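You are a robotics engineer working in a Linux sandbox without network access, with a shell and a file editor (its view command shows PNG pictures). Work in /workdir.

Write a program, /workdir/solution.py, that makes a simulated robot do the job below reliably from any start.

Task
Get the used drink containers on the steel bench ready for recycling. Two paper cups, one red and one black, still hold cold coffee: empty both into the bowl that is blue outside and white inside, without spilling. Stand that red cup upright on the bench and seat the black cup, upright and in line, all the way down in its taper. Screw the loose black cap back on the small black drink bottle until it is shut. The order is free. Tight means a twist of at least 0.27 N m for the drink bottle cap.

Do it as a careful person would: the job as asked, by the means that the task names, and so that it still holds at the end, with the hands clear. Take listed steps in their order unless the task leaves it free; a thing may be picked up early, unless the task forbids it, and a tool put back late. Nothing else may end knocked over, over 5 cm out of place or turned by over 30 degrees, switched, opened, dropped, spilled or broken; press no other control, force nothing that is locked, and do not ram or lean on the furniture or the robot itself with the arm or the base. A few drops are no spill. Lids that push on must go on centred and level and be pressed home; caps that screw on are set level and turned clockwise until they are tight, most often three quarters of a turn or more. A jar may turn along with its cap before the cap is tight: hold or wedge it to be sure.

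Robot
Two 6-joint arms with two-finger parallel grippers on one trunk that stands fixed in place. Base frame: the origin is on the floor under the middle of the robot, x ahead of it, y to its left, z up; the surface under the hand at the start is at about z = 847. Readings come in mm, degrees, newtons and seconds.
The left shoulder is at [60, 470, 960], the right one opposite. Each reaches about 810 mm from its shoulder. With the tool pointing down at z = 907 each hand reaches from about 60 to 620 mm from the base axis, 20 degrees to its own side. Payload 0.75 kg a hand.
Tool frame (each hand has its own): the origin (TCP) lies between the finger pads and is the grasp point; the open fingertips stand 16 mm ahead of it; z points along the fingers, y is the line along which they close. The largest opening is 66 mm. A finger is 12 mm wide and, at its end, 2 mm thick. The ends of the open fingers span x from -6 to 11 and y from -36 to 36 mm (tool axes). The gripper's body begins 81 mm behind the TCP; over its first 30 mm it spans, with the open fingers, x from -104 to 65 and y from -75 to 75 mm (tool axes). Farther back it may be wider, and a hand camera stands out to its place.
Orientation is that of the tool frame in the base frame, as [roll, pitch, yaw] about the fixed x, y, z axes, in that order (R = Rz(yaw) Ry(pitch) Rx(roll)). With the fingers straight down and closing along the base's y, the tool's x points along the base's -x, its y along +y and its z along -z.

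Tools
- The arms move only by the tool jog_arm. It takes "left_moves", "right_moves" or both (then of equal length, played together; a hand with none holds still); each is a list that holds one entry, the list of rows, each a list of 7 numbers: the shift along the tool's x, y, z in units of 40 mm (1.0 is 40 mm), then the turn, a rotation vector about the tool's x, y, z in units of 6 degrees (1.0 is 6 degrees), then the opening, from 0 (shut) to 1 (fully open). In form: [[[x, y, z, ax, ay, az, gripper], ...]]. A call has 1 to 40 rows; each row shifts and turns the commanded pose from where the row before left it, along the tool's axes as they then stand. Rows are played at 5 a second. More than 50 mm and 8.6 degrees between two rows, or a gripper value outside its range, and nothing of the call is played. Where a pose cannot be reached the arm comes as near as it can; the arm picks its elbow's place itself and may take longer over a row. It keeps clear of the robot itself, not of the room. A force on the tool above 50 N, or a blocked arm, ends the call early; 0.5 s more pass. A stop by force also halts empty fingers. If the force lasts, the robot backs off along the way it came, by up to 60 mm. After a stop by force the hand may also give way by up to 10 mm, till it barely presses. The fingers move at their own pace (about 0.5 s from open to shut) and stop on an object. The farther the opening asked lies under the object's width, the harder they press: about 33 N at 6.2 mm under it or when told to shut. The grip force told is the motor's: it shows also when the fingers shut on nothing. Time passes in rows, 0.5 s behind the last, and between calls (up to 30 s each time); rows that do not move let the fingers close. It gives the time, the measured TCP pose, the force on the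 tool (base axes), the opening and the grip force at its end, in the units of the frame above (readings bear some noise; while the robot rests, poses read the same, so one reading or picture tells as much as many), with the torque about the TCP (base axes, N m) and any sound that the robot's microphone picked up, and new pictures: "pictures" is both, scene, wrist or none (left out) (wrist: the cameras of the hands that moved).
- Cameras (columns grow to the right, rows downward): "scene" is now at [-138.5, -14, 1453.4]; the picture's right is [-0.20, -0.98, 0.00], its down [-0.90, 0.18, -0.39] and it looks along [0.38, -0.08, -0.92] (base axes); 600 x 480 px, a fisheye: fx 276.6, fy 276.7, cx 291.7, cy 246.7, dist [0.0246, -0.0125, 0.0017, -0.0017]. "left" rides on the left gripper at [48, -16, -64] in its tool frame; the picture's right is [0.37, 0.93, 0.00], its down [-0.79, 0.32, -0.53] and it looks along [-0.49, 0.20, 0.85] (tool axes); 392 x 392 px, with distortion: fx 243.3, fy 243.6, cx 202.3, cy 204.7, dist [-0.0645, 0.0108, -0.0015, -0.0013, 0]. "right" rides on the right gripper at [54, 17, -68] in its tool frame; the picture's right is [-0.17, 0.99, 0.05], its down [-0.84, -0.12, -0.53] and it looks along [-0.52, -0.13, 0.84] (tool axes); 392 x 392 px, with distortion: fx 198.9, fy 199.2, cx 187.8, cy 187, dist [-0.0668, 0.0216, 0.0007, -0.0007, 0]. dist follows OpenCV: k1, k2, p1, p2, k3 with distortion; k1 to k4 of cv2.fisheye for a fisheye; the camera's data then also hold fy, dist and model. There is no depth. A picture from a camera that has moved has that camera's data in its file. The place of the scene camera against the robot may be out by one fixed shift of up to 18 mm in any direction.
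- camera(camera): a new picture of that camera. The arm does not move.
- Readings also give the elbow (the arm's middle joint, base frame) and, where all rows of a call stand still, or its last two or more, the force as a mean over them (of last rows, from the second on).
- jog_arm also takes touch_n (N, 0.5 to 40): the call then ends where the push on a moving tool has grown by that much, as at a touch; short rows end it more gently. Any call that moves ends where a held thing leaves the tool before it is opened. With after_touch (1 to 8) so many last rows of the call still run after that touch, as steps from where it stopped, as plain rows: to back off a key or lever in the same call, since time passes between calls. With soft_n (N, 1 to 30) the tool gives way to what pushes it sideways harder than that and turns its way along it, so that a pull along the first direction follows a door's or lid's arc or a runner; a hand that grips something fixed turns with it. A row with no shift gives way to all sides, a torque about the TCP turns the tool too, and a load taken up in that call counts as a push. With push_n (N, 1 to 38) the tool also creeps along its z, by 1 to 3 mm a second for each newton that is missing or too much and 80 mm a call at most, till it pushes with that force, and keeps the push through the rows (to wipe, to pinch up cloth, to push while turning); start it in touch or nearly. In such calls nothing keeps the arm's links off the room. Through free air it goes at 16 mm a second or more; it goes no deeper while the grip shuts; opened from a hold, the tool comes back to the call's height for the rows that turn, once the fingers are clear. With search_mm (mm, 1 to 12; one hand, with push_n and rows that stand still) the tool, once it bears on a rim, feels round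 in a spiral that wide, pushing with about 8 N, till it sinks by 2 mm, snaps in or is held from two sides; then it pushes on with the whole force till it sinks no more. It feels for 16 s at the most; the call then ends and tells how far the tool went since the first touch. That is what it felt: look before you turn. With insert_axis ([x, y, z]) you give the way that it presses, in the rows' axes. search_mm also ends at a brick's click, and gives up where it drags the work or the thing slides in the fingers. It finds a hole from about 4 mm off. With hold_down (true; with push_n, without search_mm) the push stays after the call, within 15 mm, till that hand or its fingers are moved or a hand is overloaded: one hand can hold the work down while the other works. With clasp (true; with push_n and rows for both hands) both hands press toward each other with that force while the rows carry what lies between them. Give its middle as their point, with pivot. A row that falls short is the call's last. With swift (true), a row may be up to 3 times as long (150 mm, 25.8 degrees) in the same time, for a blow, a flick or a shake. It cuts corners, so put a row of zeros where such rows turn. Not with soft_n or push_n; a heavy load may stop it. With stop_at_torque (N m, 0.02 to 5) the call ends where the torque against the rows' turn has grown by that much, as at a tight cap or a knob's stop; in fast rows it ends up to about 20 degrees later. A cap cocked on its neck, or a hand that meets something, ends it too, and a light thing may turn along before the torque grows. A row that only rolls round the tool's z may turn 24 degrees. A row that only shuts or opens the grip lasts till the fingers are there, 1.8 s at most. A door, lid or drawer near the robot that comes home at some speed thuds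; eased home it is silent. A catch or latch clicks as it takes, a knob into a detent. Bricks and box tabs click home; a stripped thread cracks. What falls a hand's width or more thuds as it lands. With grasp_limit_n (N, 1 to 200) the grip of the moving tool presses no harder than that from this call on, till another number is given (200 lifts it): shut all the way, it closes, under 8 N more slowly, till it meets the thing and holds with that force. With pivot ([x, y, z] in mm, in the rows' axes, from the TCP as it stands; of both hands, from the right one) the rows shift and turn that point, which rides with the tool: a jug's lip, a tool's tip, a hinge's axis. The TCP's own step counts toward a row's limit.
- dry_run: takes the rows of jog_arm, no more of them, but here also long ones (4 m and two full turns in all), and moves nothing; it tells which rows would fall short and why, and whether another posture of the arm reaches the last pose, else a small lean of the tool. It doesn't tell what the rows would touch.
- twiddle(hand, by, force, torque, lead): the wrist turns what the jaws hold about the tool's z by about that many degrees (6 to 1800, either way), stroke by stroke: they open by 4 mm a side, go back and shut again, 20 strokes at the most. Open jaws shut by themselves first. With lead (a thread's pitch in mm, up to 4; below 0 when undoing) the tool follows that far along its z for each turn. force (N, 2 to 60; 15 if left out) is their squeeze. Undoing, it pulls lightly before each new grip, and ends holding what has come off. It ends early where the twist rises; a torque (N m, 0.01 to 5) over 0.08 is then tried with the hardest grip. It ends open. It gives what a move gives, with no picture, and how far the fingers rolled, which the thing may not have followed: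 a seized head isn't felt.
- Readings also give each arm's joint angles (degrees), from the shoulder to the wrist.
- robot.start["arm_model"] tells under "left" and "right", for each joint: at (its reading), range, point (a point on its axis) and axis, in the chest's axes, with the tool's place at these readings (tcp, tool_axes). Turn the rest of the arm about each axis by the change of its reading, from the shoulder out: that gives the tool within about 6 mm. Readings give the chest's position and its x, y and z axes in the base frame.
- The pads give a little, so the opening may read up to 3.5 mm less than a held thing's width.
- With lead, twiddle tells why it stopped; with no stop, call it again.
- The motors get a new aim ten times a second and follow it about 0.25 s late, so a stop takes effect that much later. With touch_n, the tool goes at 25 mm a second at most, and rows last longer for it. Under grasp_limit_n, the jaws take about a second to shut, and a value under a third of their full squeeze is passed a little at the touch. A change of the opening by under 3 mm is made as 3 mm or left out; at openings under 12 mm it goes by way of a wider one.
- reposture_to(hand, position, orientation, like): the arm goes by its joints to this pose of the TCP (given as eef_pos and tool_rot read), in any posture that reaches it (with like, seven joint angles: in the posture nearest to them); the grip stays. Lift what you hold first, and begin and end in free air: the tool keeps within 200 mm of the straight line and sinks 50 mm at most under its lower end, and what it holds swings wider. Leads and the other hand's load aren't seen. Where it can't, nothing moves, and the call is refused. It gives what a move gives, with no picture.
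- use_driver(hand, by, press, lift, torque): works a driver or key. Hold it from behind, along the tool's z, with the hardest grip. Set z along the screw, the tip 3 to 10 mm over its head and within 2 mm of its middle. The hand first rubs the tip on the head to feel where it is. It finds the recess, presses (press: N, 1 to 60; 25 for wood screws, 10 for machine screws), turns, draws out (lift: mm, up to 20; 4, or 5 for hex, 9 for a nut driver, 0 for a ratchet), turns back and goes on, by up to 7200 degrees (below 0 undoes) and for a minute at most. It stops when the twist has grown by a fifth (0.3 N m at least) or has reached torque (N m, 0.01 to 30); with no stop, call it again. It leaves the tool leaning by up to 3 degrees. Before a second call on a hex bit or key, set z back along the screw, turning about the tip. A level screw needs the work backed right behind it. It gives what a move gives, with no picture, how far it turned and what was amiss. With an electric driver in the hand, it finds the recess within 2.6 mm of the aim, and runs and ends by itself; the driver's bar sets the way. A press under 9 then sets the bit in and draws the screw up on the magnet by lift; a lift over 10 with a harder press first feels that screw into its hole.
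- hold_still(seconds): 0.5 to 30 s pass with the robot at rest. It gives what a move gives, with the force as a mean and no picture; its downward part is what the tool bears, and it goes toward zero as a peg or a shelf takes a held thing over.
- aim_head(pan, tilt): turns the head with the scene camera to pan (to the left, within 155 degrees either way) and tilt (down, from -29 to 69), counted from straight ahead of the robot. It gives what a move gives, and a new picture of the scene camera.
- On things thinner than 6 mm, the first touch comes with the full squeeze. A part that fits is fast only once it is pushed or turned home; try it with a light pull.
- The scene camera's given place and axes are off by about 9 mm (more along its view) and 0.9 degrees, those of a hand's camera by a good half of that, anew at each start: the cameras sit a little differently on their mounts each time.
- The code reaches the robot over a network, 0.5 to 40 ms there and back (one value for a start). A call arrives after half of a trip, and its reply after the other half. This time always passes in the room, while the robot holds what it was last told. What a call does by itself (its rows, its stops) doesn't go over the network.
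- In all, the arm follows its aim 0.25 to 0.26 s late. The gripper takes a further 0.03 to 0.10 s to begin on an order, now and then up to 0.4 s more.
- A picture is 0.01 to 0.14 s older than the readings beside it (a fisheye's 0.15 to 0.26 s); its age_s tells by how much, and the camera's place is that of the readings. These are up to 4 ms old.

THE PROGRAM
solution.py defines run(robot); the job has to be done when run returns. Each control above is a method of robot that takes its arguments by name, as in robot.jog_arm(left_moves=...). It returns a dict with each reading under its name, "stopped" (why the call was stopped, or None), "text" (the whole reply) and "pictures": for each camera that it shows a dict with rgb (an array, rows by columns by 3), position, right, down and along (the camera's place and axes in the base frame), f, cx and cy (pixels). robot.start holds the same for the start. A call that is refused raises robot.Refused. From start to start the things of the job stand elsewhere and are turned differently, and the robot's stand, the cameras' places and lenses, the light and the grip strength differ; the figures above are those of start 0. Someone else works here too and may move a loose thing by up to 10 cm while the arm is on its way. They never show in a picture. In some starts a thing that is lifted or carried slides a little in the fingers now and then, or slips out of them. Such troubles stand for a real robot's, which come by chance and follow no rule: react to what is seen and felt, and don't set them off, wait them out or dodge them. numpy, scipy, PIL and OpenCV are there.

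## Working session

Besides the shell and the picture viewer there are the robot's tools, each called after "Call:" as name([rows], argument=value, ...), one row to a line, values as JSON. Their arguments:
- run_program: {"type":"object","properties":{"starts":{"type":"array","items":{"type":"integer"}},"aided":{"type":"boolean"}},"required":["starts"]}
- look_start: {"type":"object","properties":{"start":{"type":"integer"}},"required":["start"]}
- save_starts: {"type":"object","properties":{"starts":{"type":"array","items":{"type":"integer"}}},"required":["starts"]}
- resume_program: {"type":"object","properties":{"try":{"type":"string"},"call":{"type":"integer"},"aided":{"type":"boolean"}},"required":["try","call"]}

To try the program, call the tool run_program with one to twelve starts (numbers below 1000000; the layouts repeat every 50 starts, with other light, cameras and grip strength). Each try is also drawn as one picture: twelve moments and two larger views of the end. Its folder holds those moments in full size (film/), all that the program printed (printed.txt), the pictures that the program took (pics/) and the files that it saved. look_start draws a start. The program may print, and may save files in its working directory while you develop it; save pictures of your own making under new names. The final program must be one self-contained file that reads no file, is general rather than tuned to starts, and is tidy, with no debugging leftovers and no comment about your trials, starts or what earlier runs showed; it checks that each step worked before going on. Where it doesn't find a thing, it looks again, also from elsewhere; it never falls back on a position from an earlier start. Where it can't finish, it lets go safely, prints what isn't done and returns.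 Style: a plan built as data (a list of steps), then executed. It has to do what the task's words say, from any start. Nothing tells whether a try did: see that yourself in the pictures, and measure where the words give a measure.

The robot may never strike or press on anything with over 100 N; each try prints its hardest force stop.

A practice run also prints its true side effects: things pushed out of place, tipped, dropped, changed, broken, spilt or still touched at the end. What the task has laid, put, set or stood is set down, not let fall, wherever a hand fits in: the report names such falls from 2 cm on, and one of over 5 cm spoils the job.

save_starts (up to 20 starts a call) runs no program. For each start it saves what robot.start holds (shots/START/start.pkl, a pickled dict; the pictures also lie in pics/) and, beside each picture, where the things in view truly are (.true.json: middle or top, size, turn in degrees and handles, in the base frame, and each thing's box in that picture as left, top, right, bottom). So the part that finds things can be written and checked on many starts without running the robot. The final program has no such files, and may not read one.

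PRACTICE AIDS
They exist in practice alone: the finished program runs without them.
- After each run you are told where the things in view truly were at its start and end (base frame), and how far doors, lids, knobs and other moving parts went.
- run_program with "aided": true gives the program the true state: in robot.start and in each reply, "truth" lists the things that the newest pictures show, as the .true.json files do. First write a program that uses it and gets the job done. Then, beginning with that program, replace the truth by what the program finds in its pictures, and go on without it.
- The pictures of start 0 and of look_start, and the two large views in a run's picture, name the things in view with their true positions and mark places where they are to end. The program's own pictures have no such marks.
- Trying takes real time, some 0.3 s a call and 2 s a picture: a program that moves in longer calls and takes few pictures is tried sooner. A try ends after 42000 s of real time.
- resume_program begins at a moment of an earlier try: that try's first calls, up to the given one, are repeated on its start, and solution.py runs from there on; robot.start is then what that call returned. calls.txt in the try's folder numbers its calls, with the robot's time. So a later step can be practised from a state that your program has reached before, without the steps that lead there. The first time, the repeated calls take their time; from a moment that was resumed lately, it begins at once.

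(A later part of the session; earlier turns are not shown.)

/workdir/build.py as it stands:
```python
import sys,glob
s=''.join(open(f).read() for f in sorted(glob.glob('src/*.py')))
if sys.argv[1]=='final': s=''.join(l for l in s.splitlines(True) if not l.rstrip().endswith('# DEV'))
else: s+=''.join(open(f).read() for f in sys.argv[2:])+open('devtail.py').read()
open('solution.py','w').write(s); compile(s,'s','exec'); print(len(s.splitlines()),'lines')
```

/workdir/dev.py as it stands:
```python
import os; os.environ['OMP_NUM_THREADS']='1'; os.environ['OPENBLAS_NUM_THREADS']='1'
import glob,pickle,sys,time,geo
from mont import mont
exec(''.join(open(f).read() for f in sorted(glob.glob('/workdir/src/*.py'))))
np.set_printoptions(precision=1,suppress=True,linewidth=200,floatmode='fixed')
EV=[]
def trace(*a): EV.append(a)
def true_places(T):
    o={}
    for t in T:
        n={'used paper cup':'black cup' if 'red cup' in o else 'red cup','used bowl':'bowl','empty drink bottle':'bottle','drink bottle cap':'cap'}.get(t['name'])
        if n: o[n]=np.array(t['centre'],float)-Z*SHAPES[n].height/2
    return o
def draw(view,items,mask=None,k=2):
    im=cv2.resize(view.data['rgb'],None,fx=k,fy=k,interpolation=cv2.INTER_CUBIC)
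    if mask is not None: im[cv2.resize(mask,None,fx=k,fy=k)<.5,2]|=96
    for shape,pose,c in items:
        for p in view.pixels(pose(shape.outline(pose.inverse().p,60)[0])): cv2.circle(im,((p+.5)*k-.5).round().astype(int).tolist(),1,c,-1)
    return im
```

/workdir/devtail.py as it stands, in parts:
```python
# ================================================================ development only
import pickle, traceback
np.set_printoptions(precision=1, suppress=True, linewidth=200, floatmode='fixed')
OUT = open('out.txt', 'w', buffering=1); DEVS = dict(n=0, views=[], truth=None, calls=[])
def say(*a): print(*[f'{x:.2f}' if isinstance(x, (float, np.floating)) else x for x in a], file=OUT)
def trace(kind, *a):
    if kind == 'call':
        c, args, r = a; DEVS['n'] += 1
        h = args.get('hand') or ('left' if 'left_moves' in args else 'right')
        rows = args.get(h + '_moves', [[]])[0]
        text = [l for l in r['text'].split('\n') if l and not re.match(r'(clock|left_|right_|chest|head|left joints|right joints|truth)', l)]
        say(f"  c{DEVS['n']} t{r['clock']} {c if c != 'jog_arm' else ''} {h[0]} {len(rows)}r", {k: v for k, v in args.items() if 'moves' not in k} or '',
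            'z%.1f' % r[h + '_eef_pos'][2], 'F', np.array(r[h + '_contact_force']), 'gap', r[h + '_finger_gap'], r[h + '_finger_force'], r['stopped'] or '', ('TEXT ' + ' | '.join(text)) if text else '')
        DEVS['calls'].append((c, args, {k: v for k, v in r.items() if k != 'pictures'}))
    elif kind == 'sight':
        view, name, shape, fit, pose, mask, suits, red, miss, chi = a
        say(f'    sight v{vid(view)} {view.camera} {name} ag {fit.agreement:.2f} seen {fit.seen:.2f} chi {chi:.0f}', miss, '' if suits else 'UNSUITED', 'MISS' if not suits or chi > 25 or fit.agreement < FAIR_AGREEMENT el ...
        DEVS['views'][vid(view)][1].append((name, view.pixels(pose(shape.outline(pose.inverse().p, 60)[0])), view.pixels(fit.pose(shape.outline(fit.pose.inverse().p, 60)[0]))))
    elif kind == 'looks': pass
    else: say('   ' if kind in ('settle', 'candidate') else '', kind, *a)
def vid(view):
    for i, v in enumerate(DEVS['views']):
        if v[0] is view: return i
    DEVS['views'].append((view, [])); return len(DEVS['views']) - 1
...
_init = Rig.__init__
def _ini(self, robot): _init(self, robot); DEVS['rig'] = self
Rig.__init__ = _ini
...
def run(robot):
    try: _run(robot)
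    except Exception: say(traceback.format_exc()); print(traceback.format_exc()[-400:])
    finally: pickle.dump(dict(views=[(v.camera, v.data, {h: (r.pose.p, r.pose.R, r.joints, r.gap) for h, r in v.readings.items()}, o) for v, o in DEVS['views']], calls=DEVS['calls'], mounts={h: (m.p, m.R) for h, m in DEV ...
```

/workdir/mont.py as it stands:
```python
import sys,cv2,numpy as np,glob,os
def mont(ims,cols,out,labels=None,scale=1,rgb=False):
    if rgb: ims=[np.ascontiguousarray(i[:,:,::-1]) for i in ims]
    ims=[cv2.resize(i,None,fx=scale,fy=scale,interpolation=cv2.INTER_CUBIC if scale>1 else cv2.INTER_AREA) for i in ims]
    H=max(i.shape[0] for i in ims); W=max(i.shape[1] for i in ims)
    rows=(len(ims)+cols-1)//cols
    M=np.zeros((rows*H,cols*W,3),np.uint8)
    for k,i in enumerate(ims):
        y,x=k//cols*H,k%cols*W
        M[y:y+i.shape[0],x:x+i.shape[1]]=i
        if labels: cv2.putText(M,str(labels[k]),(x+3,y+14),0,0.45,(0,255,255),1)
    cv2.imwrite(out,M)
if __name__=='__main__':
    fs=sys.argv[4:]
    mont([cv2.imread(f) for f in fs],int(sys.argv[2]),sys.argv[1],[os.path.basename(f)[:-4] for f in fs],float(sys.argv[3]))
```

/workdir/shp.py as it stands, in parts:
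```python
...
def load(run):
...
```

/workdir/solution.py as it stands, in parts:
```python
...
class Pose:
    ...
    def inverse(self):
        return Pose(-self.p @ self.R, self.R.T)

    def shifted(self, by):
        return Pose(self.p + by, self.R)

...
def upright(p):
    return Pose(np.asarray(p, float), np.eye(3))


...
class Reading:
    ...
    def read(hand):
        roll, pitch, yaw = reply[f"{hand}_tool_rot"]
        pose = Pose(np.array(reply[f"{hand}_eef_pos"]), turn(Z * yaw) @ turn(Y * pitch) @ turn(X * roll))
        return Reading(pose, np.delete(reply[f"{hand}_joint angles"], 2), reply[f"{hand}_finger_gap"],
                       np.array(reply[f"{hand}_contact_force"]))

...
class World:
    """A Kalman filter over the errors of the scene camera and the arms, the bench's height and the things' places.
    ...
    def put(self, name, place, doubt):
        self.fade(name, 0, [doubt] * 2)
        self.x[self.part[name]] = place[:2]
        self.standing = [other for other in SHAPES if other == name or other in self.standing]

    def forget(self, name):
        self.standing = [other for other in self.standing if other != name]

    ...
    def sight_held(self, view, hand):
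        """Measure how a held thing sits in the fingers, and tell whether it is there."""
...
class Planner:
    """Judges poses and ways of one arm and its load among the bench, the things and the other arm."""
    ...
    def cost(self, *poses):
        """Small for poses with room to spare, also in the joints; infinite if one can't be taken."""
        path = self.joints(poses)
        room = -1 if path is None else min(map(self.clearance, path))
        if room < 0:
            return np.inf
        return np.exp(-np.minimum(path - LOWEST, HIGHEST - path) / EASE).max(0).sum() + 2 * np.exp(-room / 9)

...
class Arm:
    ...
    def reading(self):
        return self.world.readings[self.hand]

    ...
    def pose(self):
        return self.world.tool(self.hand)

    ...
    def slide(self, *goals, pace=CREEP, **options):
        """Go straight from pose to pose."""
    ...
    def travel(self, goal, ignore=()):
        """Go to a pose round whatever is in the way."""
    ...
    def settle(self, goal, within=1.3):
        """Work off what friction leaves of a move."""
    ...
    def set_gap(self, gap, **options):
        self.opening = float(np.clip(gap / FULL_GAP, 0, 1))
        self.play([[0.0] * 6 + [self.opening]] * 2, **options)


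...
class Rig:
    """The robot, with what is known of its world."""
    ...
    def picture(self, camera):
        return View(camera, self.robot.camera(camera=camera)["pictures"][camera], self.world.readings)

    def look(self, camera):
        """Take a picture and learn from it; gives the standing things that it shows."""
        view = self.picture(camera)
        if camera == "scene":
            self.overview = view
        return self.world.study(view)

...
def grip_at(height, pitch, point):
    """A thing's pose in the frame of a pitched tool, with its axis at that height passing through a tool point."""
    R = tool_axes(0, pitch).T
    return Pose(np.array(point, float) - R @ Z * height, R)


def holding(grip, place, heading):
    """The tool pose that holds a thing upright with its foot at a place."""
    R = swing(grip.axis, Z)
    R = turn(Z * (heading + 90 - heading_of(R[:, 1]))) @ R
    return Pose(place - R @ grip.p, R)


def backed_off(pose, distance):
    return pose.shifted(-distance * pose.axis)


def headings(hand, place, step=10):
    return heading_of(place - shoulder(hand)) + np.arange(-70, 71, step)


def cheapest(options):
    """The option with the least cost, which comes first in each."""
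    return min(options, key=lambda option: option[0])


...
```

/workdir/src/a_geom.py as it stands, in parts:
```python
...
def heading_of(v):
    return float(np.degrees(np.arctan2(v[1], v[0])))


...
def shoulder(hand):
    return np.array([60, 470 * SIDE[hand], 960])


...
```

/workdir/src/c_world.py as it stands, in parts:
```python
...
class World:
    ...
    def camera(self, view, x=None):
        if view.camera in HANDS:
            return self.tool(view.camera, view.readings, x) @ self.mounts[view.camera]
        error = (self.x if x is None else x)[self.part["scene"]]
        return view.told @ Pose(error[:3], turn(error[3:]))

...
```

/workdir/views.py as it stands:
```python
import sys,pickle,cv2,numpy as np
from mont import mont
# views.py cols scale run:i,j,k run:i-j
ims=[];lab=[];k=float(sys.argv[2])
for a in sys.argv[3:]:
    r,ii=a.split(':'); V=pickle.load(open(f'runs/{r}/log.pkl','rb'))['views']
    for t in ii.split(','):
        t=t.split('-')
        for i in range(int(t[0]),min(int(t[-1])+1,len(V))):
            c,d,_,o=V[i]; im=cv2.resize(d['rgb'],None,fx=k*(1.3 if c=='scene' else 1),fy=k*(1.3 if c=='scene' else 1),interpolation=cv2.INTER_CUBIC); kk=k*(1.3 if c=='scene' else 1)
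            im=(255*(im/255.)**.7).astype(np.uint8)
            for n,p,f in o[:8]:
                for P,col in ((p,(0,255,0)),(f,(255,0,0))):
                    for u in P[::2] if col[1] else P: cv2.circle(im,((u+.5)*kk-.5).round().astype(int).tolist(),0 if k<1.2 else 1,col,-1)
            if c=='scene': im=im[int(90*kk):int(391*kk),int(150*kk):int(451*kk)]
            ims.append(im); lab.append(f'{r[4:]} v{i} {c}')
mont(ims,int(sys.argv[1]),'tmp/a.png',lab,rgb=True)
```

```bash
cd /workdir && sed -n '/places/,$p' runs/007_start0/out.txt | grep -v -E "sight.* (bowl|bottle|cap) " | sed 's/  */ /g' | cut -c1-150; cat runs/007_start0/printed.txt | tail -3
```

```text
 places {'bowl': array([495.1, 156.9, 848.8]), 'bottle': array([572.9, -31.9, 848.8]), 'red cup': array([311.3, -15.6, 848.8]), 'black cup': array([34
 opt left 36 (np.float64(0.1382125215289014), np.float64(-112.63276080355138)) (np.float64(0.9847017231660191), np.float64(-85.7389958181051), -1, 30)
 opt left 45 (np.float64(0.10033227856921832), np.float64(-112.63276080355138)) (np.float64(0.9158830963322964), np.float64(-85.7389958181051), -1, 30
 opt right 36 (np.float64(0.12177331151169252), np.float64(121.05470977648105)) (inf, np.float64(-14.761443548579571), -1, 12)
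 opt right 45 (np.float64(0.07611601077152158), np.float64(111.05470977648105)) (inf, np.float64(-14.761443548579571), -1, 12)
 c18 t46.1 l 29r z960.5 F [ 2.8 -3.0 7.1] gap 66.10 0.00 
 c19 picture v9 left
 sight v9 left red cup ag 0.93 seen 1.00 chi 1 [-2.0 2.5 -2.8 -0.3 -0.2 -0.4] 
 c20 t48.9 l 11r z934.4 F [-11.0 12.8 0.8] gap 66.10 0.10 
 settle left [ 2.1 -1.4 6.8] 0.92 [0.0 0.0 0.0 0.0 0.0 0.0]
 c21 t49.6 l 1r z932.0 F [ 4.2 -2.2 6.0] gap 66.10 0.00 
 settle left [ 0.5 -0.6 4.3] 0.47 [0.0 0.3 0.3 0.4 0.0 0.0]
 c22 t50.3 l 1r z928.6 F [ 2.9 -2.5 6.2] gap 66.10 0.00 
 settle left [-0.1 -0.1 0.8] 0.42 [0.0 0.5 0.4 0.4 0.0 0.0]
 c23 picture v10 left
 sight v10 left red cup ag 0.94 seen 1.00 chi 1 [ 0.0 1.6 -2.4 0.1 0.0 -0.1] 
 c24 t52.9 l 10r z902.8 F [-10.6 13.0 2.0] gap 66.10 0.00 
 settle left [0.2 0.4 1.1] 0.17 [0.0 0.5 0.4 0.4 0.0 0.0]
 c25 picture v11 left
 sight v11 left red cup ag 0.96 seen 0.91 chi 0 [ 0.5 0.4 -0.7 -0.4 -0.2 -0.2] 
 rel [-0.4 0.2 1.9]
 c26 t55.7 l 2r {'grasp_limit_n': 6} z902.1 F [-7.3 9.3 0.5] gap 46.50 2.80 
 c27 t56.7 l 2r z902.2 F [-8.0 9.5 1.9] gap 45.40 3.60 
 c28 picture v12 left
 sight v12 left red cup ag 0.37 seen 0.75 chi 0 [ 0.1 -0.4 -1.5 0.3 0.4 -0.3] MISS
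 c29 t58.2 l 5r z915.4 F [-1.5 1.3 -9.2] gap 45.40 3.80 
 c30 picture v13 left
 sight v13 left red cup ag 0.64 seen 0.76 chi 0 [ 0.0 -1.5 3.7 1.0 5.3 -1.0] 
 c31 t65.7 l 34r z989.7 F [ 2.2 -1.5 5.9] gap 45.40 3.20 
 c32 picture v14 left
 sight v14 left red cup ag 0.61 seen 0.76 chi 0 [ 0.4 3.5 -0.9 -0.0 -0.6 0.0] 
 c33 t71.7 l 27r z987.2 F [ 2.5 -1.5 5.5] gap 45.40 3.40 
 err [-0.1 0.1 4.3]
 c34 picture v15 left
 sight v15 left red cup ag 0.80 seen 0.80 chi 0 [ 0.1 -1.4 5.9 1.0 2.9 -1.1] 
 c35 picture v16 scene
 c36 t75.3 l 15r z973.0 F [-1.6 -0.3 3.9] gap 45.40 3.80 
 err [-0.7 0.1 3.4]
 c37 picture v17 left
 sight v17 left red cup ag 0.41 seen 0.79 chi 0 [-0.3 0.2 -3.4 -0.9 -3.5 0.9] MISS
 c38 picture v18 scene
 c39 t82.2 l 31r z964.3 F [-9.3 3.4 1.0] gap 45.40 3.50 
 err [ 0.8 -1.6 4.7]
 c40 picture v19 left
 sight v19 left red cup ag 0.35 seen 0.79 chi 0 [-0.3 -0.2 -1.9 -0.7 -2.2 0.8] MISS
 c41 picture v20 scene
 c42 t84.7 hold_still r 0r {'seconds': 2} z1159.0 F [11.0 -0.2 7.8] gap 66.10 0.20 
 c43 t92.3 l 35r z988.6 F [-16.5 4.5 -2.8] gap 45.40 3.10 
 c44 picture v21 left
 sight v21 left red cup ag 0.44 seen 0.79 chi 0 [-0.3 -0.7 -3.5 -0.7 -3.5 0.6] MISS
 c45 t99.1 l 31r z933.7 F [ 3.8 -1.3 6.0] gap 45.40 3.50 
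 c46 picture v22 left
 sight v22 left red cup ag 0.79 seen 0.78 chi 0 [-3.5 0.6 -1.6 -0.7 -0.9 0.9] 
 c47 t101.1 l 7r z917.1 F [ 4.3 -1.5 4.7] gap 45.40 3.50 
 err [ 2.1 -0.7 7.2]
 c48 t102.6 l 5r z909.5 F [ 3.4 -0.2 5.4] gap 45.40 3.10 
 err [ 2.2 -0.8 5.5]
 c49 t103.5 l 2r z907.9 F [ 4.7 -1.9 5.4] gap 45.40 4.10 
 err [ 1.9 -0.8 6.9]
 c50 picture v23 left
 c51 t104.7 l 2r z906.7 F [2.6 0.6 4.6] gap 66.10 0.10 
 c52 picture v24 left
 sight v24 left red cup ag 1.00 seen 0.95 chi 1 [ 1.6 0.9 -4.1 1.1 0.3 -0.0] 
 c53 t107.3 l 10r z959.1 F [ 11.1 -10.5 -3.1] gap 66.10 0.10 
 c54 picture v25 left
 sight v25 left red cup ag 0.95 seen 1.00 chi 1 [-0.3 0.6 -2.7 -0.5 -0.0 0.5] 
 c55 t113.8 l 29r z1158.4 F [10.9 -1.2 9.0] gap 66.10 0.10 
 opt left 36 (np.float64(0.1559039964605725), np.float64(-103.64477746490184)) (np.float64(0.9856311570706963), np.float64(-86.03179162877456), -1, 30
 opt left 45 (np.float64(0.08983637879239667), np.float64(26.355222535098164)) (np.float64(0.9174684403134572), np.float64(-86.03179162877456), -1, 30
 opt right 36 (np.float64(1.1230031041169868), np.float64(47.37085347841945)) (inf, np.float64(-14.846849624737345), -1, 12)
 opt right 45 (np.float64(1.3756225034729594), np.float64(67.37085347841945)) (inf, np.float64(-14.846849624737345), -1, 12)
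 c56 t119.5 l 21r z968.6 F [-0.4 -3.1 6.4] gap 66.10 0.20 
 c57 picture v26 left
 sight v26 left black cup ag 0.90 seen 1.00 chi 2 [-1.5 1.2 0.7 -0.4 -0.3 -0.5] 
 c58 t122.3 l 11r z939.8 F [-1.8 0.3 5.0] gap 66.10 0.00 
 settle left [-0.2 -2.8 5.5] 0.97 [0.0 0.0 0.0 0.0 0.0 0.0]
 c59 t123.0 l 1r z937.3 F [-0.7 -2.2 4.8] gap 66.10 0.00 
 settle left [ 1.6 -0.4 3.0] 0.73 [-0.2 0.5 0.3 0.0 0.0 0.0]
 c60 t123.7 l 1r z935.5 F [ 2.0 -2.8 5.3] gap 66.10 0.10 
 settle left [1.5 0.2 1.1] 0.70 [-0.1 0.6 0.5 0.0 0.0 0.0]
 c61 t124.6 l 1r z934.0 F [ 1.7 -4.6 4.5] gap 66.10 0.00 
 settle left [ 0.6 1.9 -0.4] 0.52 [0.0 0.6 0.7 0.0 0.0 0.0]
 c62 t125.3 l 1r z933.8 F [-2.9 11.3 -1.4] gap 66.10 0.20 
 settle left [ 0.5 1.8 -0.7] 0.56 [ 0.1 0.6 0.5 0.0 0.0 -0.2]
 c63 t126.0 l 1r z935.1 F [-4.6 12.1 -0.3] gap 66.10 0.10 
 settle left [ 0.3 -1.0 0.7] 0.17 [ 0.1 0.6 0.3 0.2 0.0 -0.2]
 c64 picture v27 left
 sight v27 left black cup ag 0.91 seen 1.00 chi 0 [-0.5 0.2 0.4 -0.1 -0.2 -0.5] 
 c65 t128.6 l 10r z908.6 F [-1.1 -2.7 6.0] gap 66.10 0.10 
 settle left [-0.6 -1.7 1.2] 0.06 [ 0.1 0.6 0.3 0.2 0.0 -0.2]
 c66 t129.3 l 1r z907.9 F [-0.1 -4.1 5.2] gap 66.10 0.10 
 settle left [ 0.7 -0.6 0.5] 0.08 [-0.0 0.6 0.5 0.2 -0.2 -0.2]
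 c67 picture v28 left
 sight v28 left black cup ag 0.99 seen 0.91 chi 0 [-0.6 -0.6 -0.0 -0.1 -0.2 -0.6] 
 rel [-0.2 0.3 1.2]
 c68 t132.3 l 2r {'grasp_limit_n': 6} z906.8 F [ 2.4 -5.6 4.4] gap 45.90 5.30 
 c69 t133.2 l 2r z906.8 F [ 1.3 -5.8 5.5] gap 45.40 3.10 
 c70 picture v29 left
 sight v29 left black cup ag 0.47 seen 0.74 chi 0 [-0.4 0.9 0.5 0.6 0.1 -0.6] MISS
 c71 t134.8 l 5r z920.3 F [-0.5 1.1 -9.8] gap 44.80 4.00 
 c72 picture v30 left
 sight v30 left black cup ag 0.65 seen 0.78 chi 0 [-0.3 2.2 4.6 1.8 3.6 -1.8] 
 c73 t143.6 l 40r z1045.6 F [-13.1 5.2 -4.6] gap 44.80 4.30 
 c74 t147.1 l 15r z988.2 F [ 3.6 -1.1 6.5] gap 44.80 4.30 
 c75 picture v31 left
 sight v31 left black cup ag 0.72 seen 0.76 chi 0 [-0.1 -0.4 0.4 -0.3 0.6 0.3] 
 c76 t153.1 l 27r z985.7 F [-2.4 0.2 3.1] gap 44.80 4.20 
 err [-0.5 -0.2 1.6]
 c77 picture v32 left
 sight v32 left black cup ag 0.46 seen 0.79 chi 0 [-0.3 -3.0 -0.4 0.3 -0.5 -0.4] MISS
 c78 picture v33 scene
 c79 t156.7 l 15r z972.7 F [-3.9 0.5 2.3] gap 44.80 3.80 
 err [-0.7 0.6 1.9]
 c80 picture v34 left
 sight v34 left black cup ag 0.67 seen 0.79 chi 0 [-0.4 -2.2 4.1 0.8 3.4 -0.7] 
 c81 picture v35 scene
 c82 t163.5 l 31r z964.3 F [-12.8 3.6 1.4] gap 44.80 3.90 
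 err [-0.1 -0.9 2.9]
 c83 picture v36 left
 sight v36 left black cup ag 0.47 seen 0.78 chi 0 [ 0.3 2.1 -2.4 -0.6 -2.1 0.6] MISS
 c84 picture v37 scene
 c85 t166.1 hold_still r 0r {'seconds': 2} z1158.9 F [10.7 0.6 6.9] gap 66.10 0.00 
 c86 t173.7 l 35r z987.5 F [-15.8 5.7 -2.2] gap 44.80 4.30 
 c87 picture v38 left
 sight v38 left black cup ag 0.87 seen 0.76 chi 0 [-3.8 1.3 -2.0 -0.6 -1.8 0.6] 
 c88 t179.5 l 26r z992.6 F [ 3.8 -0.5 6.1] gap 44.80 3.70 
 c89 picture v39 left
 sight v39 left black cup ag 0.82 seen 0.75 chi 0 [ 0.4 0.1 0.5 -0.1 1.1 0.2] 
 c90 t181.5 l 7r z976.4 F [ 2.4 -1.8 6.5] gap 44.80 4.30 
 settle left [ 0.2 -0.3 6.2] 1.14 [-0.0 0.1 0.1 0.0 -0.0 -0.1]
 c91 t182.2 l 1r z971.4 F [ 1.3 -2.6 4.5] gap 44.80 3.70 
 settle left [ 1.5 -0.5 1.1] 0.84 [-0.2 0.7 0.1 0.6 0.2 -0.1]
 c92 t183.0 l 1r z971.3 F [ 0.4 -1.2 4.8] gap 44.80 4.60 
 settle left [ 0.3 -0.6 0.9] 0.81 [-0.2 0.7 0.1 0.6 0.4 -0.1]
 c93 picture v40 left
 sight v40 left black cup ag 0.79 seen 0.72 chi 0 [-0.7 -0.0 -1.4 -0.4 -2.6 0.4] 
 c94 t185.2 l 8r z943.1 F [ 5.0 -2.1 6.5] gap 44.80 4.20 
 settle left [1.6 0.7 1.3] 0.49 [-0.2 0.7 0.1 0.6 0.4 -0.1]
 c95 t185.9 l 1r z941.4 F [-4.6 5.4 1.6] gap 44.80 3.40 
 settle left [-0.2 -0.2 -0.4] 0.38 [ 0.0 0.7 0.1 0.6 0.4 -0.1]
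 c96 picture v41 left
 sight v41 left black cup ag 0.77 seen 0.66 chi 0 [-4.1 -0.3 -8.0 -1.6 -5.8 1.6] 
 sight v41 left red cup ag 0.87 seen 0.75 chi 7 [ 1.7 -1.9 -5.4 1.6 0.4 -0.0] 
 c97 t188.6 l 8r z921.0 F [-2.2 6.7 6.8] gap 48.20 8.10 
 settle left [ 1.9 -2.4 7.3] 0.84 [ 0.0 0.7 0.1 0.6 0.4 -0.1]
 c98 t189.9 l 1r z920.7 F [ 1.8 -0.3 11.3] gap 48.70 7.70 
 settle left [ 1.7 -2.3 6.9] 1.03 [ 0.0 1.0 0.4 0.6 0.4 -0.1]
 c99 t190.6 l 1r z920.6 F [10.1 -7.4 15.8] gap 48.70 8.10 
 settle left [ 1.3 -1.8 6.8] 1.03 [ 0.1 1.1 0.8 0.2 0.4 -0.1]
 c100 t191.3 l 1r z920.3 F [ 9.2 -6.7 16.6] gap 49.00 8.80 
 settle left [ 1.1 -1.4 6.5] 0.96 [ 0.2 1.4 1.1 -0.2 0.2 -0.1]
 c101 t192.1 l 1r z919.8 F [ 6.3 -2.5 18.9] gap 48.70 8.10 
 settle left [ 1.1 -0.3 5.9] 0.67 [ 0.3 1.5 1.3 -0.6 0.2 -0.1]
 c102 t192.8 l 1r z919.6 F [11.0 -5.6 20.1] gap 48.70 8.60 
 settle left [0.5 0.2 5.7] 0.52 [ 0.4 1.5 1.4 -0.6 0.2 -0.1]
 c103 t193.5 l 1r z919.5 F [-4.2 10.5 16.5] gap 48.70 8.20 
 settle left [-0.2 -0.2 5.6] 0.60 [ 0.5 1.5 1.3 -0.6 0.2 -0.1]
 c104 t194.3 l 1r z919.4 F [-4.9 9.3 15.6] gap 48.70 8.20 
 settle left [-0.3 -1.1 5.5] 0.64 [ 0.5 1.5 1.3 -0.6 0.2 -0.1]
 c105 t195.0 l 1r z919.4 F [-7.6 11.3 12.9] gap 48.70 8.00 
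 c106 picture v42 left
 c107 t196.2 l 2r z905.3 F [ 2.5 -1.9 4.4] gap 65.80 0.10 
 c108 picture v43 left
 sight v43 left red cup ag 0.73 seen 0.94 chi 5 [-1.2 -2.9 -4.1 0.7 0.1 -0.3] 
 c109 t198.8 l 10r z945.6 F [ 11.7 -12.4 -3.9] gap 65.80 0.10 
 c110 picture v44 left
 sight v44 left red cup ag 0.95 seen 1.00 chi 6 [-1.7 -2.1 -6.2 -0.0 0.1 0.2] UNSUITED MISS
 sight v44 left red cup ag 0.94 seen 1.00 chi 0 [-1.2 1.0 0.5 -0.3 -0.0 0.1] UNSUITED MISS
 candidate red cup [313.3 -5.1 850.2] -0.20
 sight v44 left red cup ag 0.39 seen 1.00 chi 7 [28.8 7.4 7.3 1.2 1.2 2.2] MISS
 candidate red cup [273.3 -85.1 850.2] -0.20
 sight v44 left red cup ag 0.36 seen 1.00 chi 2 [-2.7 -1.5 2.1 -0.8 0.5 2.0] MISS
 candidate red cup [305.3 -93.1 850.2] -0.20
 candidate red cup [241.3 58.9 850.2] 0.00
 c111 t205.3 l 29r z1152.4 F [10.3 -0.8 6.7] gap 65.80 0.10 
 c112 picture v45 scene
 sight v45 scene red cup ag 0.84 seen 1.00 chi 12 [-6.3 2.8 -1.4 1.3 0.4 -0.4] 
```

View /workdir/runs/007_start0/film.png

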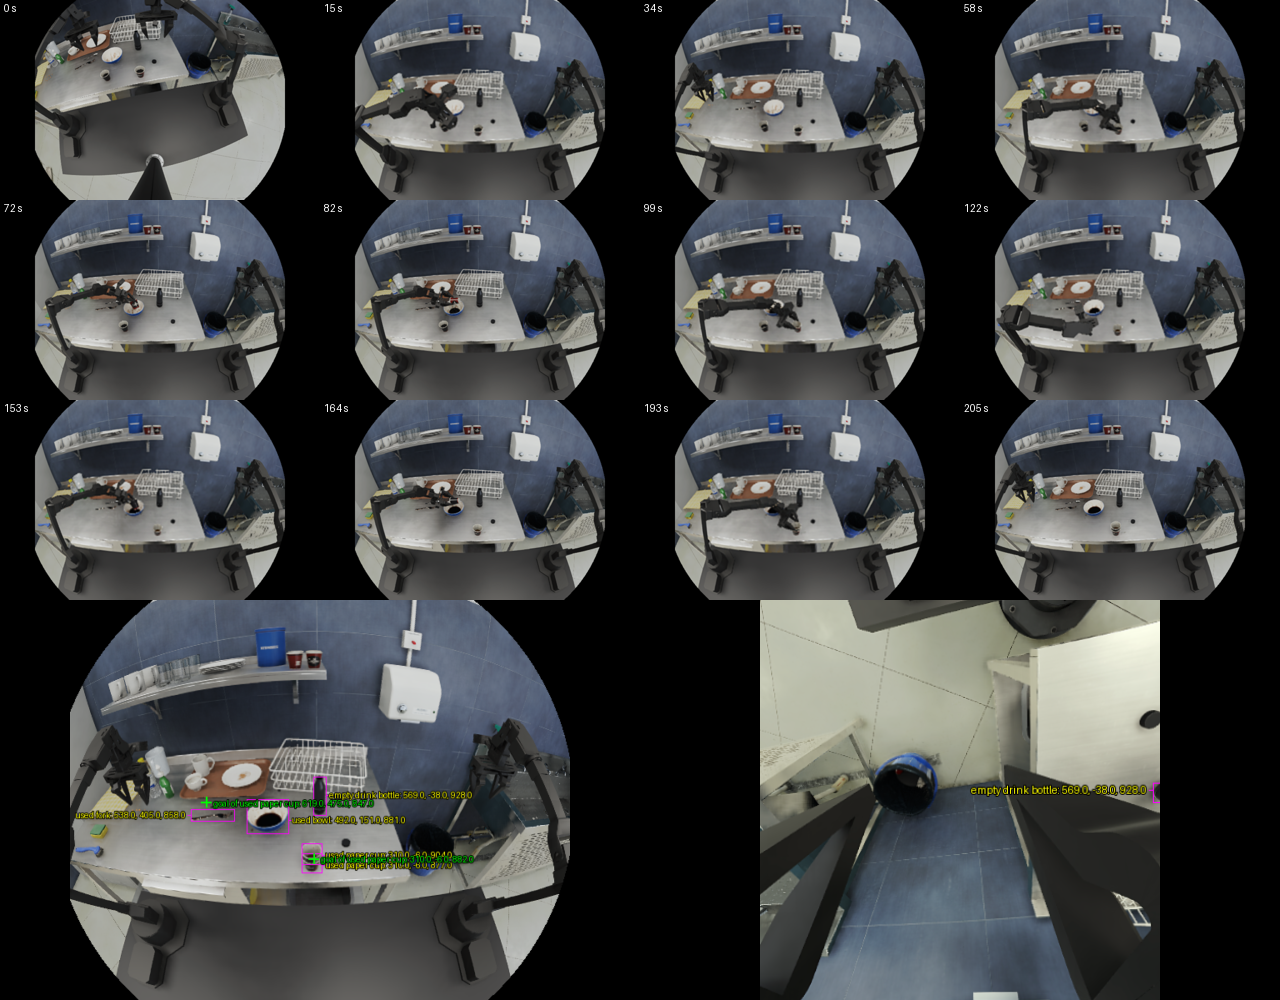

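```bash
cd /workdir && python3 views.py 4 1.25 007_start0:11,12,13,19,23,24,39,40,41,42,43,44
```

```text
(no output)
```

View /workdir/tmp/a.png

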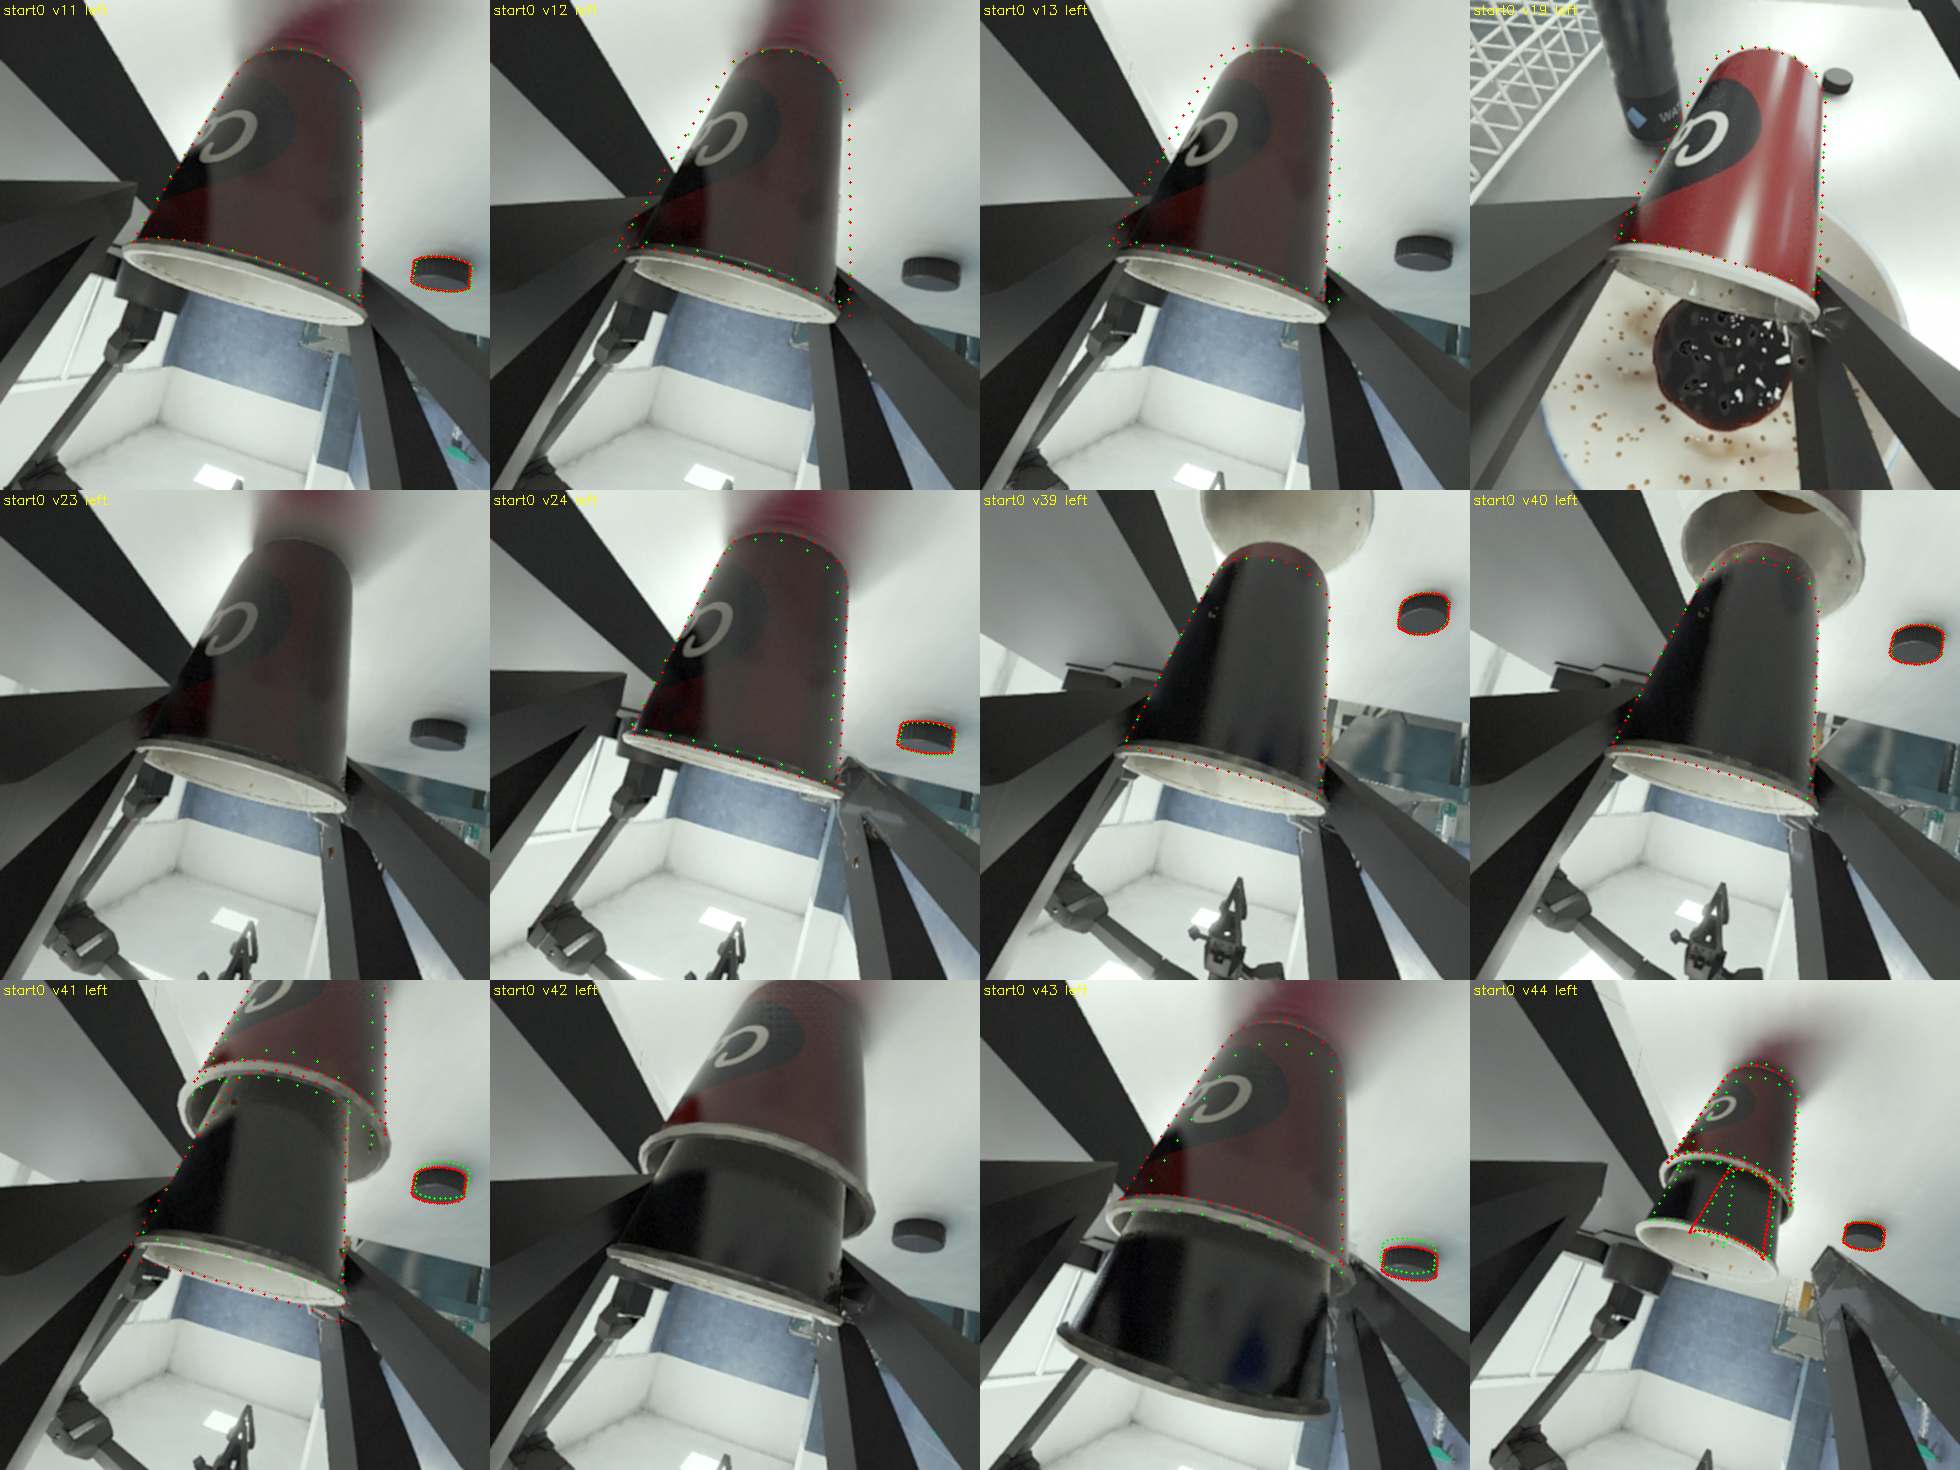

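```bash
cd /workdir
python3 - <<'E'
s=open('devtail.py').read()
s=s.replace("import pickle, traceback","import pickle, traceback, time, base64, zlib\nT0 = time.time()").replace("calls=[])","calls=[], snaps={})")
s=s.replace("t{r['clock']} {c","t{r['clock']:.0f} w{time.time() - T0:.0f}/{time.process_time():.0f} {c")
s=s.replace("    elif kind == 'sight':","        DEVS['snaps'][DEVS['n']] = snap()\n    elif kind == 'sight':")
s=s.replace("    elif kind == 'looks': pass","    elif kind == 'looks' or kind == 'candidate' and a[2] <= 0: pass\n    elif kind == 'step': DEVS['snaps'][DEVS['n']] = snap(); say('STEP', DEVS['n'], *a)")
s=s.replace("def vid(view):",'''def snap():
    g = DEVS['rig']; w = g.world; t = lambda p: (p.p.tolist(), p.R.tolist())
    return dict(x=w.x.tolist(), P=w.P.tolist(), part=dict(w.part), mounts={h: t(m) for h, m in w.mounts.items()}, standing=list(w.standing), held={h: (n, t(p)) for h, (n, p) in w.held.items()},
                shapes={n: s.profile for n, s in w.shapes.items()}, homes={n: p.tolist() for n, p in g.homes.items()}, arms={h: (t(a.command), a.opening, a.sense.tolist(), a.trim.tolist()) for h, a in g.arms.items()})
def restore(g, s):
    w = g.world; t = lambda p: Pose(np.array(p[0]), np.array(p[1]))
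    w.x, w.P, w.part, w.standing = np.array(s['x']), np.array(s['P']), s['part'], s['standing']
    w.mounts = {h: t(m) for h, m in s['mounts'].items()}; w.held = {h: (n, t(p)) for h, (n, p) in s['held'].items()}; g.homes = {n: np.array(p) for n, p in s['homes'].items()}
    for n, p in s['shapes'].items(): w.shapes[n] = __import__('dataclasses').replace(w.shapes[n], profile=p)
    for h, a in s['arms'].items(): A = g.arms[h]; A.command, A.opening, A.sense, A.trim = t(a[0]), a[1], np.array(a[2]), np.array(a[3])
    DEVS['n'] = s['n']
def vid(view):''')
s=s.replace("DEVS['rig'] = self","DEVS['rig'] = self; 'RESUME' in globals() and restore(self, pickle.loads(zlib.decompress(base64.b64decode(RESUME))))")
s=s.replace("calls=DEVS['calls'],","calls=DEVS['calls'], snaps=DEVS['snaps'],")
open('devtail.py','w').write(s)
open('build.py','w').write('''import sys,glob,pickle,base64,zlib
s=''.join(open(f).read() for f in sorted(glob.glob('src/*.py')))
if sys.argv[1]=='final': s=''.join(l for l in s.splitlines(True) if not l.rstrip().endswith('# DEV'))
else:
    for f in sys.argv[2:]:
        if ':' in f:
            r,n=f.split(':'); sn=pickle.load(open(f'runs/{r}/log.pkl','rb'))['snaps'][int(n)]; sn['n']=int(n)
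            s+='\\nRESUME=%r\\n'%base64.b64encode(zlib.compress(pickle.dumps(sn)))
        elif f.isdigit(): s+='\\nPLAN=PLAN[%s:]\\n'%f
        else: s+=open(f).read()
    s+=open('devtail.py').read()
open('solution.py','w').write(s); compile(s,'s','exec'); print(len(s.splitlines()),'lines')
''')
from dev import *
L=pickle.load(open('runs/007_start0/log.pkl','rb')); w=World(None)
L['snaps']={111:dict(x=L['x'].tolist(),P=(w.P*0.01).tolist(),part=w.part,mounts={h:(a.tolist(),b.tolist()) for h,(a,b) in L['mounts'].items()},standing=[],held={},shapes={},homes={},arms={})}
pickle.dump(L,open('runs/007_start0/log.pkl','wb'))
E
cat > exp_tail.py <<'E'

def run(robot):
    rig=Rig(robot); w=rig.world
    for n,p in {'bowl':[495.1,156.9],'bottle':[572.9,-31.9],'red cup':[312,-2],'cap':[403,-121]}.items(): w.put(n,np.array(p),2)
    rig.look('scene')
    hand='right'; arm=rig.arms[hand]; place=w.place('red cup'); P=Planner(w,hand,['red cup'])
    grip=grip_at(58,13,(13,0,-18))
    c,h=cheapest((P.cost(holding(grip,place+Z*5,h),holding(grip,place+Z*60,h)),h) for h in headings(hand,place)); trace('opt',c,h)
    arm.travel(holding(grip,place+Z*70,h)); arm.set_gap(20); rig.look(hand)
    for z in (40,32,28,24,20,16,12,8,4,0,-4):
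        g=holding(grip,w.place('red cup')+Z*z,h); arm.slide(g); trace('press',z,(arm.pose@grip).p-w.place('red cup'),arm.reading.force)
        if z in (28,12,-4): rig.picture(hand)
    arm.slide(arm.pose.shifted(Z*60)); rig.picture(hand); arm.set_gap(66)
    # cap
    place=w.place('cap'); grip=grip_at(2.5,90,(1,0,16)); P=Planner(w,hand,['cap'])
    c,h=cheapest((P.cost(holding(grip,place,h),holding(grip,place+Z*60,h)),h) for h in headings(hand,place)); trace('opt',c,h)
    arm.travel(holding(grip,place+Z*70,h)); arm.set_gap(46); rig.look(hand)
    for back in (25,0):
        g=backed_off(holding(grip,w.place('cap'),h),back); arm.slide(g); arm.settle(g); rig.look(hand)
    trace('rel',(arm.pose.inverse()@upright(w.place('cap'))).p)
    arm.set_gap(0,grasp_limit_n=12); arm.set_gap(0)
    w.forget('cap'); w.held[hand]='cap',grip
    w.sight_held(rig.picture(hand),hand)
    arm.slide(arm.pose.shifted(Z*30)); w.sight_held(rig.picture(hand),hand)
E
python3 build.py dev exp_tail.py 007_start0:111
```

```text
1068 lines
```

Call:
resume_program(try="007_start0", call=111)

```text
start 0: the program ran to its end; ended at 238 s after 21 calls; force stops 0; side effects: none; picture: runs/008_start0/film.png
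truly, at the start (base frame, mm): used paper cup middle [308.0, -20.0, 877.0], turned 144.0 degrees; used bowl middle [492.0, 151.0, 881.0], turned 179.0 degrees; steel bench top top [619.0, 475.0, 847.0], turned -89.0 degrees; used paper cup middle [339.0, 201.0, 877.0], turned -5.0 degrees; empty drink bottle middle [569.0, -38.0, 928.0], turned -125.0 degrees; drink bottle cap middle [399.0, -126.0, 853.0], turned -89.0 degrees; used fork middle [538.0, 405.0, 858.0], turned -83.0 degrees
truly, at the end (base frame, mm): used paper cup middle [314.0, -3.0, 877.0], turned 143.0 degrees; used bowl middle [492.0, 151.0, 881.0], turned 179.0 degrees; steel bench top top [619.0, 475.0, 847.0], turned -89.0 degrees; used paper cup middle [314.0, -3.0, 904.0], turned -147.0 degrees; empty drink bottle middle [569.0, -38.0, 928.0], turned -125.0 degrees; drink bottle cap middle [399.0, -126.0, 853.0], turned -89.0 degrees; used fork middle [538.0, 405.0, 858.0], turned -83.0 degrees
truly, parts that move: steel bench drawer slides from 0 (shut) to 605 (open) mm: 0 at the start, 0 to 0 on the way, 0 at the end
olution.py", line 1066, in run
    try: _run(robot)
         ~~~~^^^^^^^
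  File "solution.py", line 1007, in run
    arm.travel(holding(grip,place+Z*70,h)); arm.set_gap(46); rig.look(hand)
    ~~~~~~~~~~^^^^^^^^^^^^^^^^^^^^^^^^^^^^
  File "solution.py", line 837, in travel
    raise Trouble(f"there is no free way for the {self.hand} arm")
<run_path>.Trouble: there is no free way for the right arm
```

```bash
cd /workdir; R=$(ls -d runs/* | tail -1); echo $R; grep -E "press|opt|rel|Error|limit|sight.* cap " $R/out.txt | sed 's/  */ /g' | cut -c1-130; grep -E " c[0-9]+ t" $R/out.txt | sed -n '1p;$p'
```

```text
runs/008_start0
 sight v0 scene cap ag 1.00 seen 1.00 chi 2 [ 4.2 0.6 -0.3 0.9 0.1 -0.2] 
 opt 0.66 11.62
 press 40 [ 0.8 0.0 43.6] [-0.7 -1.1 4.4]
 press 32 [ 1.6 0.2 35.9] [2.0 3.5 5.6]
 press 28 [ 1.7 -0.0 31.6] [0.7 4.1 5.0]
 press 24 [ 2.5 0.9 30.4] [0.1 2.2 7.2]
 press 20 [ 2.8 0.7 28.6] [0.8 4.5 9.4]
 press 16 [ 3.0 1.0 27.9] [0.8 1.8 9.5]
 press 12 [ 3.7 2.2 28.0] [ 0.0 0.7 11.6]
 press 8 [ 4.8 2.7 27.3] [-1.9 0.8 14.1]
 press 4 [ 6.0 2.9 27.4] [-1.5 -9.3 18.8]
 press 0 [ 6.4 3.7 26.6] [ 0.1 4.3 18.1]
 press -4 [ 7.3 4.0 27.3] [ -1.8 -10.5 21.4]
 opt inf -24.63
  c113 t212 w678/1  r 31r  z988.2 F [-0.7  4.0  5.0] gap 66.10 0.00  
  c132 t238 w714/1  r 2r  z1003.1 F [-0.9 -5.3 -0.7] gap 66.10 0.00  
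```

```bash
cd /workdir && cat > exp_tail.py <<'E'

def run(robot):
    rig=Rig(robot); w=rig.world
    for n,p in {'bowl':[495.1,156.9],'bottle':[572.9,-31.9],'red cup':[312,-2],'cap':[403,-121]}.items(): w.put(n,np.array(p),2)
    rig.look('scene')
    hand='right'; arm=rig.arms[hand]; place=w.place('red cup'); P=Planner(w,hand,['red cup'])
    grip=grip_at(48,90,(3,0,16)); h=heading_of(place-shoulder(hand))
    def truth():
        r=robot.camera(camera='scene'); T=[t for t in r['truth'] if t['name']=='used paper cup']
        trace('truth',[(t['centre'],t['yaw'],t['tilt'],t['size']) for t in T]); return T[1]['centre'][2]-T[0]['centre'][2] if len(T)==2 else 27
    arm.travel(holding(grip,place+Z*90,h)); rig.look(hand); z=27
    for k in range(16):
        g=holding(grip,place+Z*z,h); arm.slide(g,pace=10); arm.settle(g,2)
        arm.set_gap(0,grasp_limit_n=4)
        if k==0: rig.picture(hand)
        arm.slide(holding(grip,place+Z*(z+7),h),holding(grip,place+Z*(z+7),h+13),pace=10); arm.set_gap(66); z=truth()
E
python3 build.py dev exp_tail.py 007_start0:111
```

```text
1060 lines
```

Call:
resume_program(try="007_start0", call=111, aided=true)

```text
start 0: the program ran to its end; ended at 205 s after 1 calls; force stops 0; side effects: none; picture: runs/009_start0/film.png
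truly, at the start (base frame, mm): used paper cup middle [308.0, -20.0, 877.0], turned 144.0 degrees; used bowl middle [492.0, 151.0, 881.0], turned 179.0 degrees; steel bench top top [619.0, 475.0, 847.0], turned -89.0 degrees; used paper cup middle [339.0, 201.0, 877.0], turned -5.0 degrees; empty drink bottle middle [569.0, -38.0, 928.0], turned -125.0 degrees; drink bottle cap middle [399.0, -126.0, 853.0], turned -89.0 degrees; used fork middle [538.0, 405.0, 858.0], turned -83.0 degrees
truly, at the end (base frame, mm): used paper cup middle [310.0, -6.0, 877.0], turned 144.0 degrees; used bowl middle [492.0, 151.0, 881.0], turned 179.0 degrees; steel bench top top [619.0, 475.0, 847.0], turned -89.0 degrees; used paper cup middle [310.0, -6.0, 904.0], turned -146.0 degrees; empty drink bottle middle [569.0, -38.0, 928.0], turned -125.0 degrees; used fork middle [538.0, 405.0, 858.0], turned -83.0 degrees
:
  File "solution.py", line 1058, in run
    try: _run(robot)
         ~~~~^^^^^^^
  File "solution.py", line 1001, in run
    arm.travel(holding(grip,place+Z*90,h)); rig.look(hand); z=27
    ~~~~~~~~~~^^^^^^^^^^^^^^^^^^^^^^^^^^^^
  File "solution.py", line 837, in travel
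    raise Trouble(f"there is no free way for the {self.hand} arm")
<run_path>.Trouble: there is no free way for the right arm
```

```bash
cd /workdir; R=$(ls -d runs/* | tail -1); echo $R; grep -E "truth|Error|limit" $R/out.txt | sed 's/  */ /g;s/\.0//g' | cut -c1-130
```

```text
runs/009_start0
```

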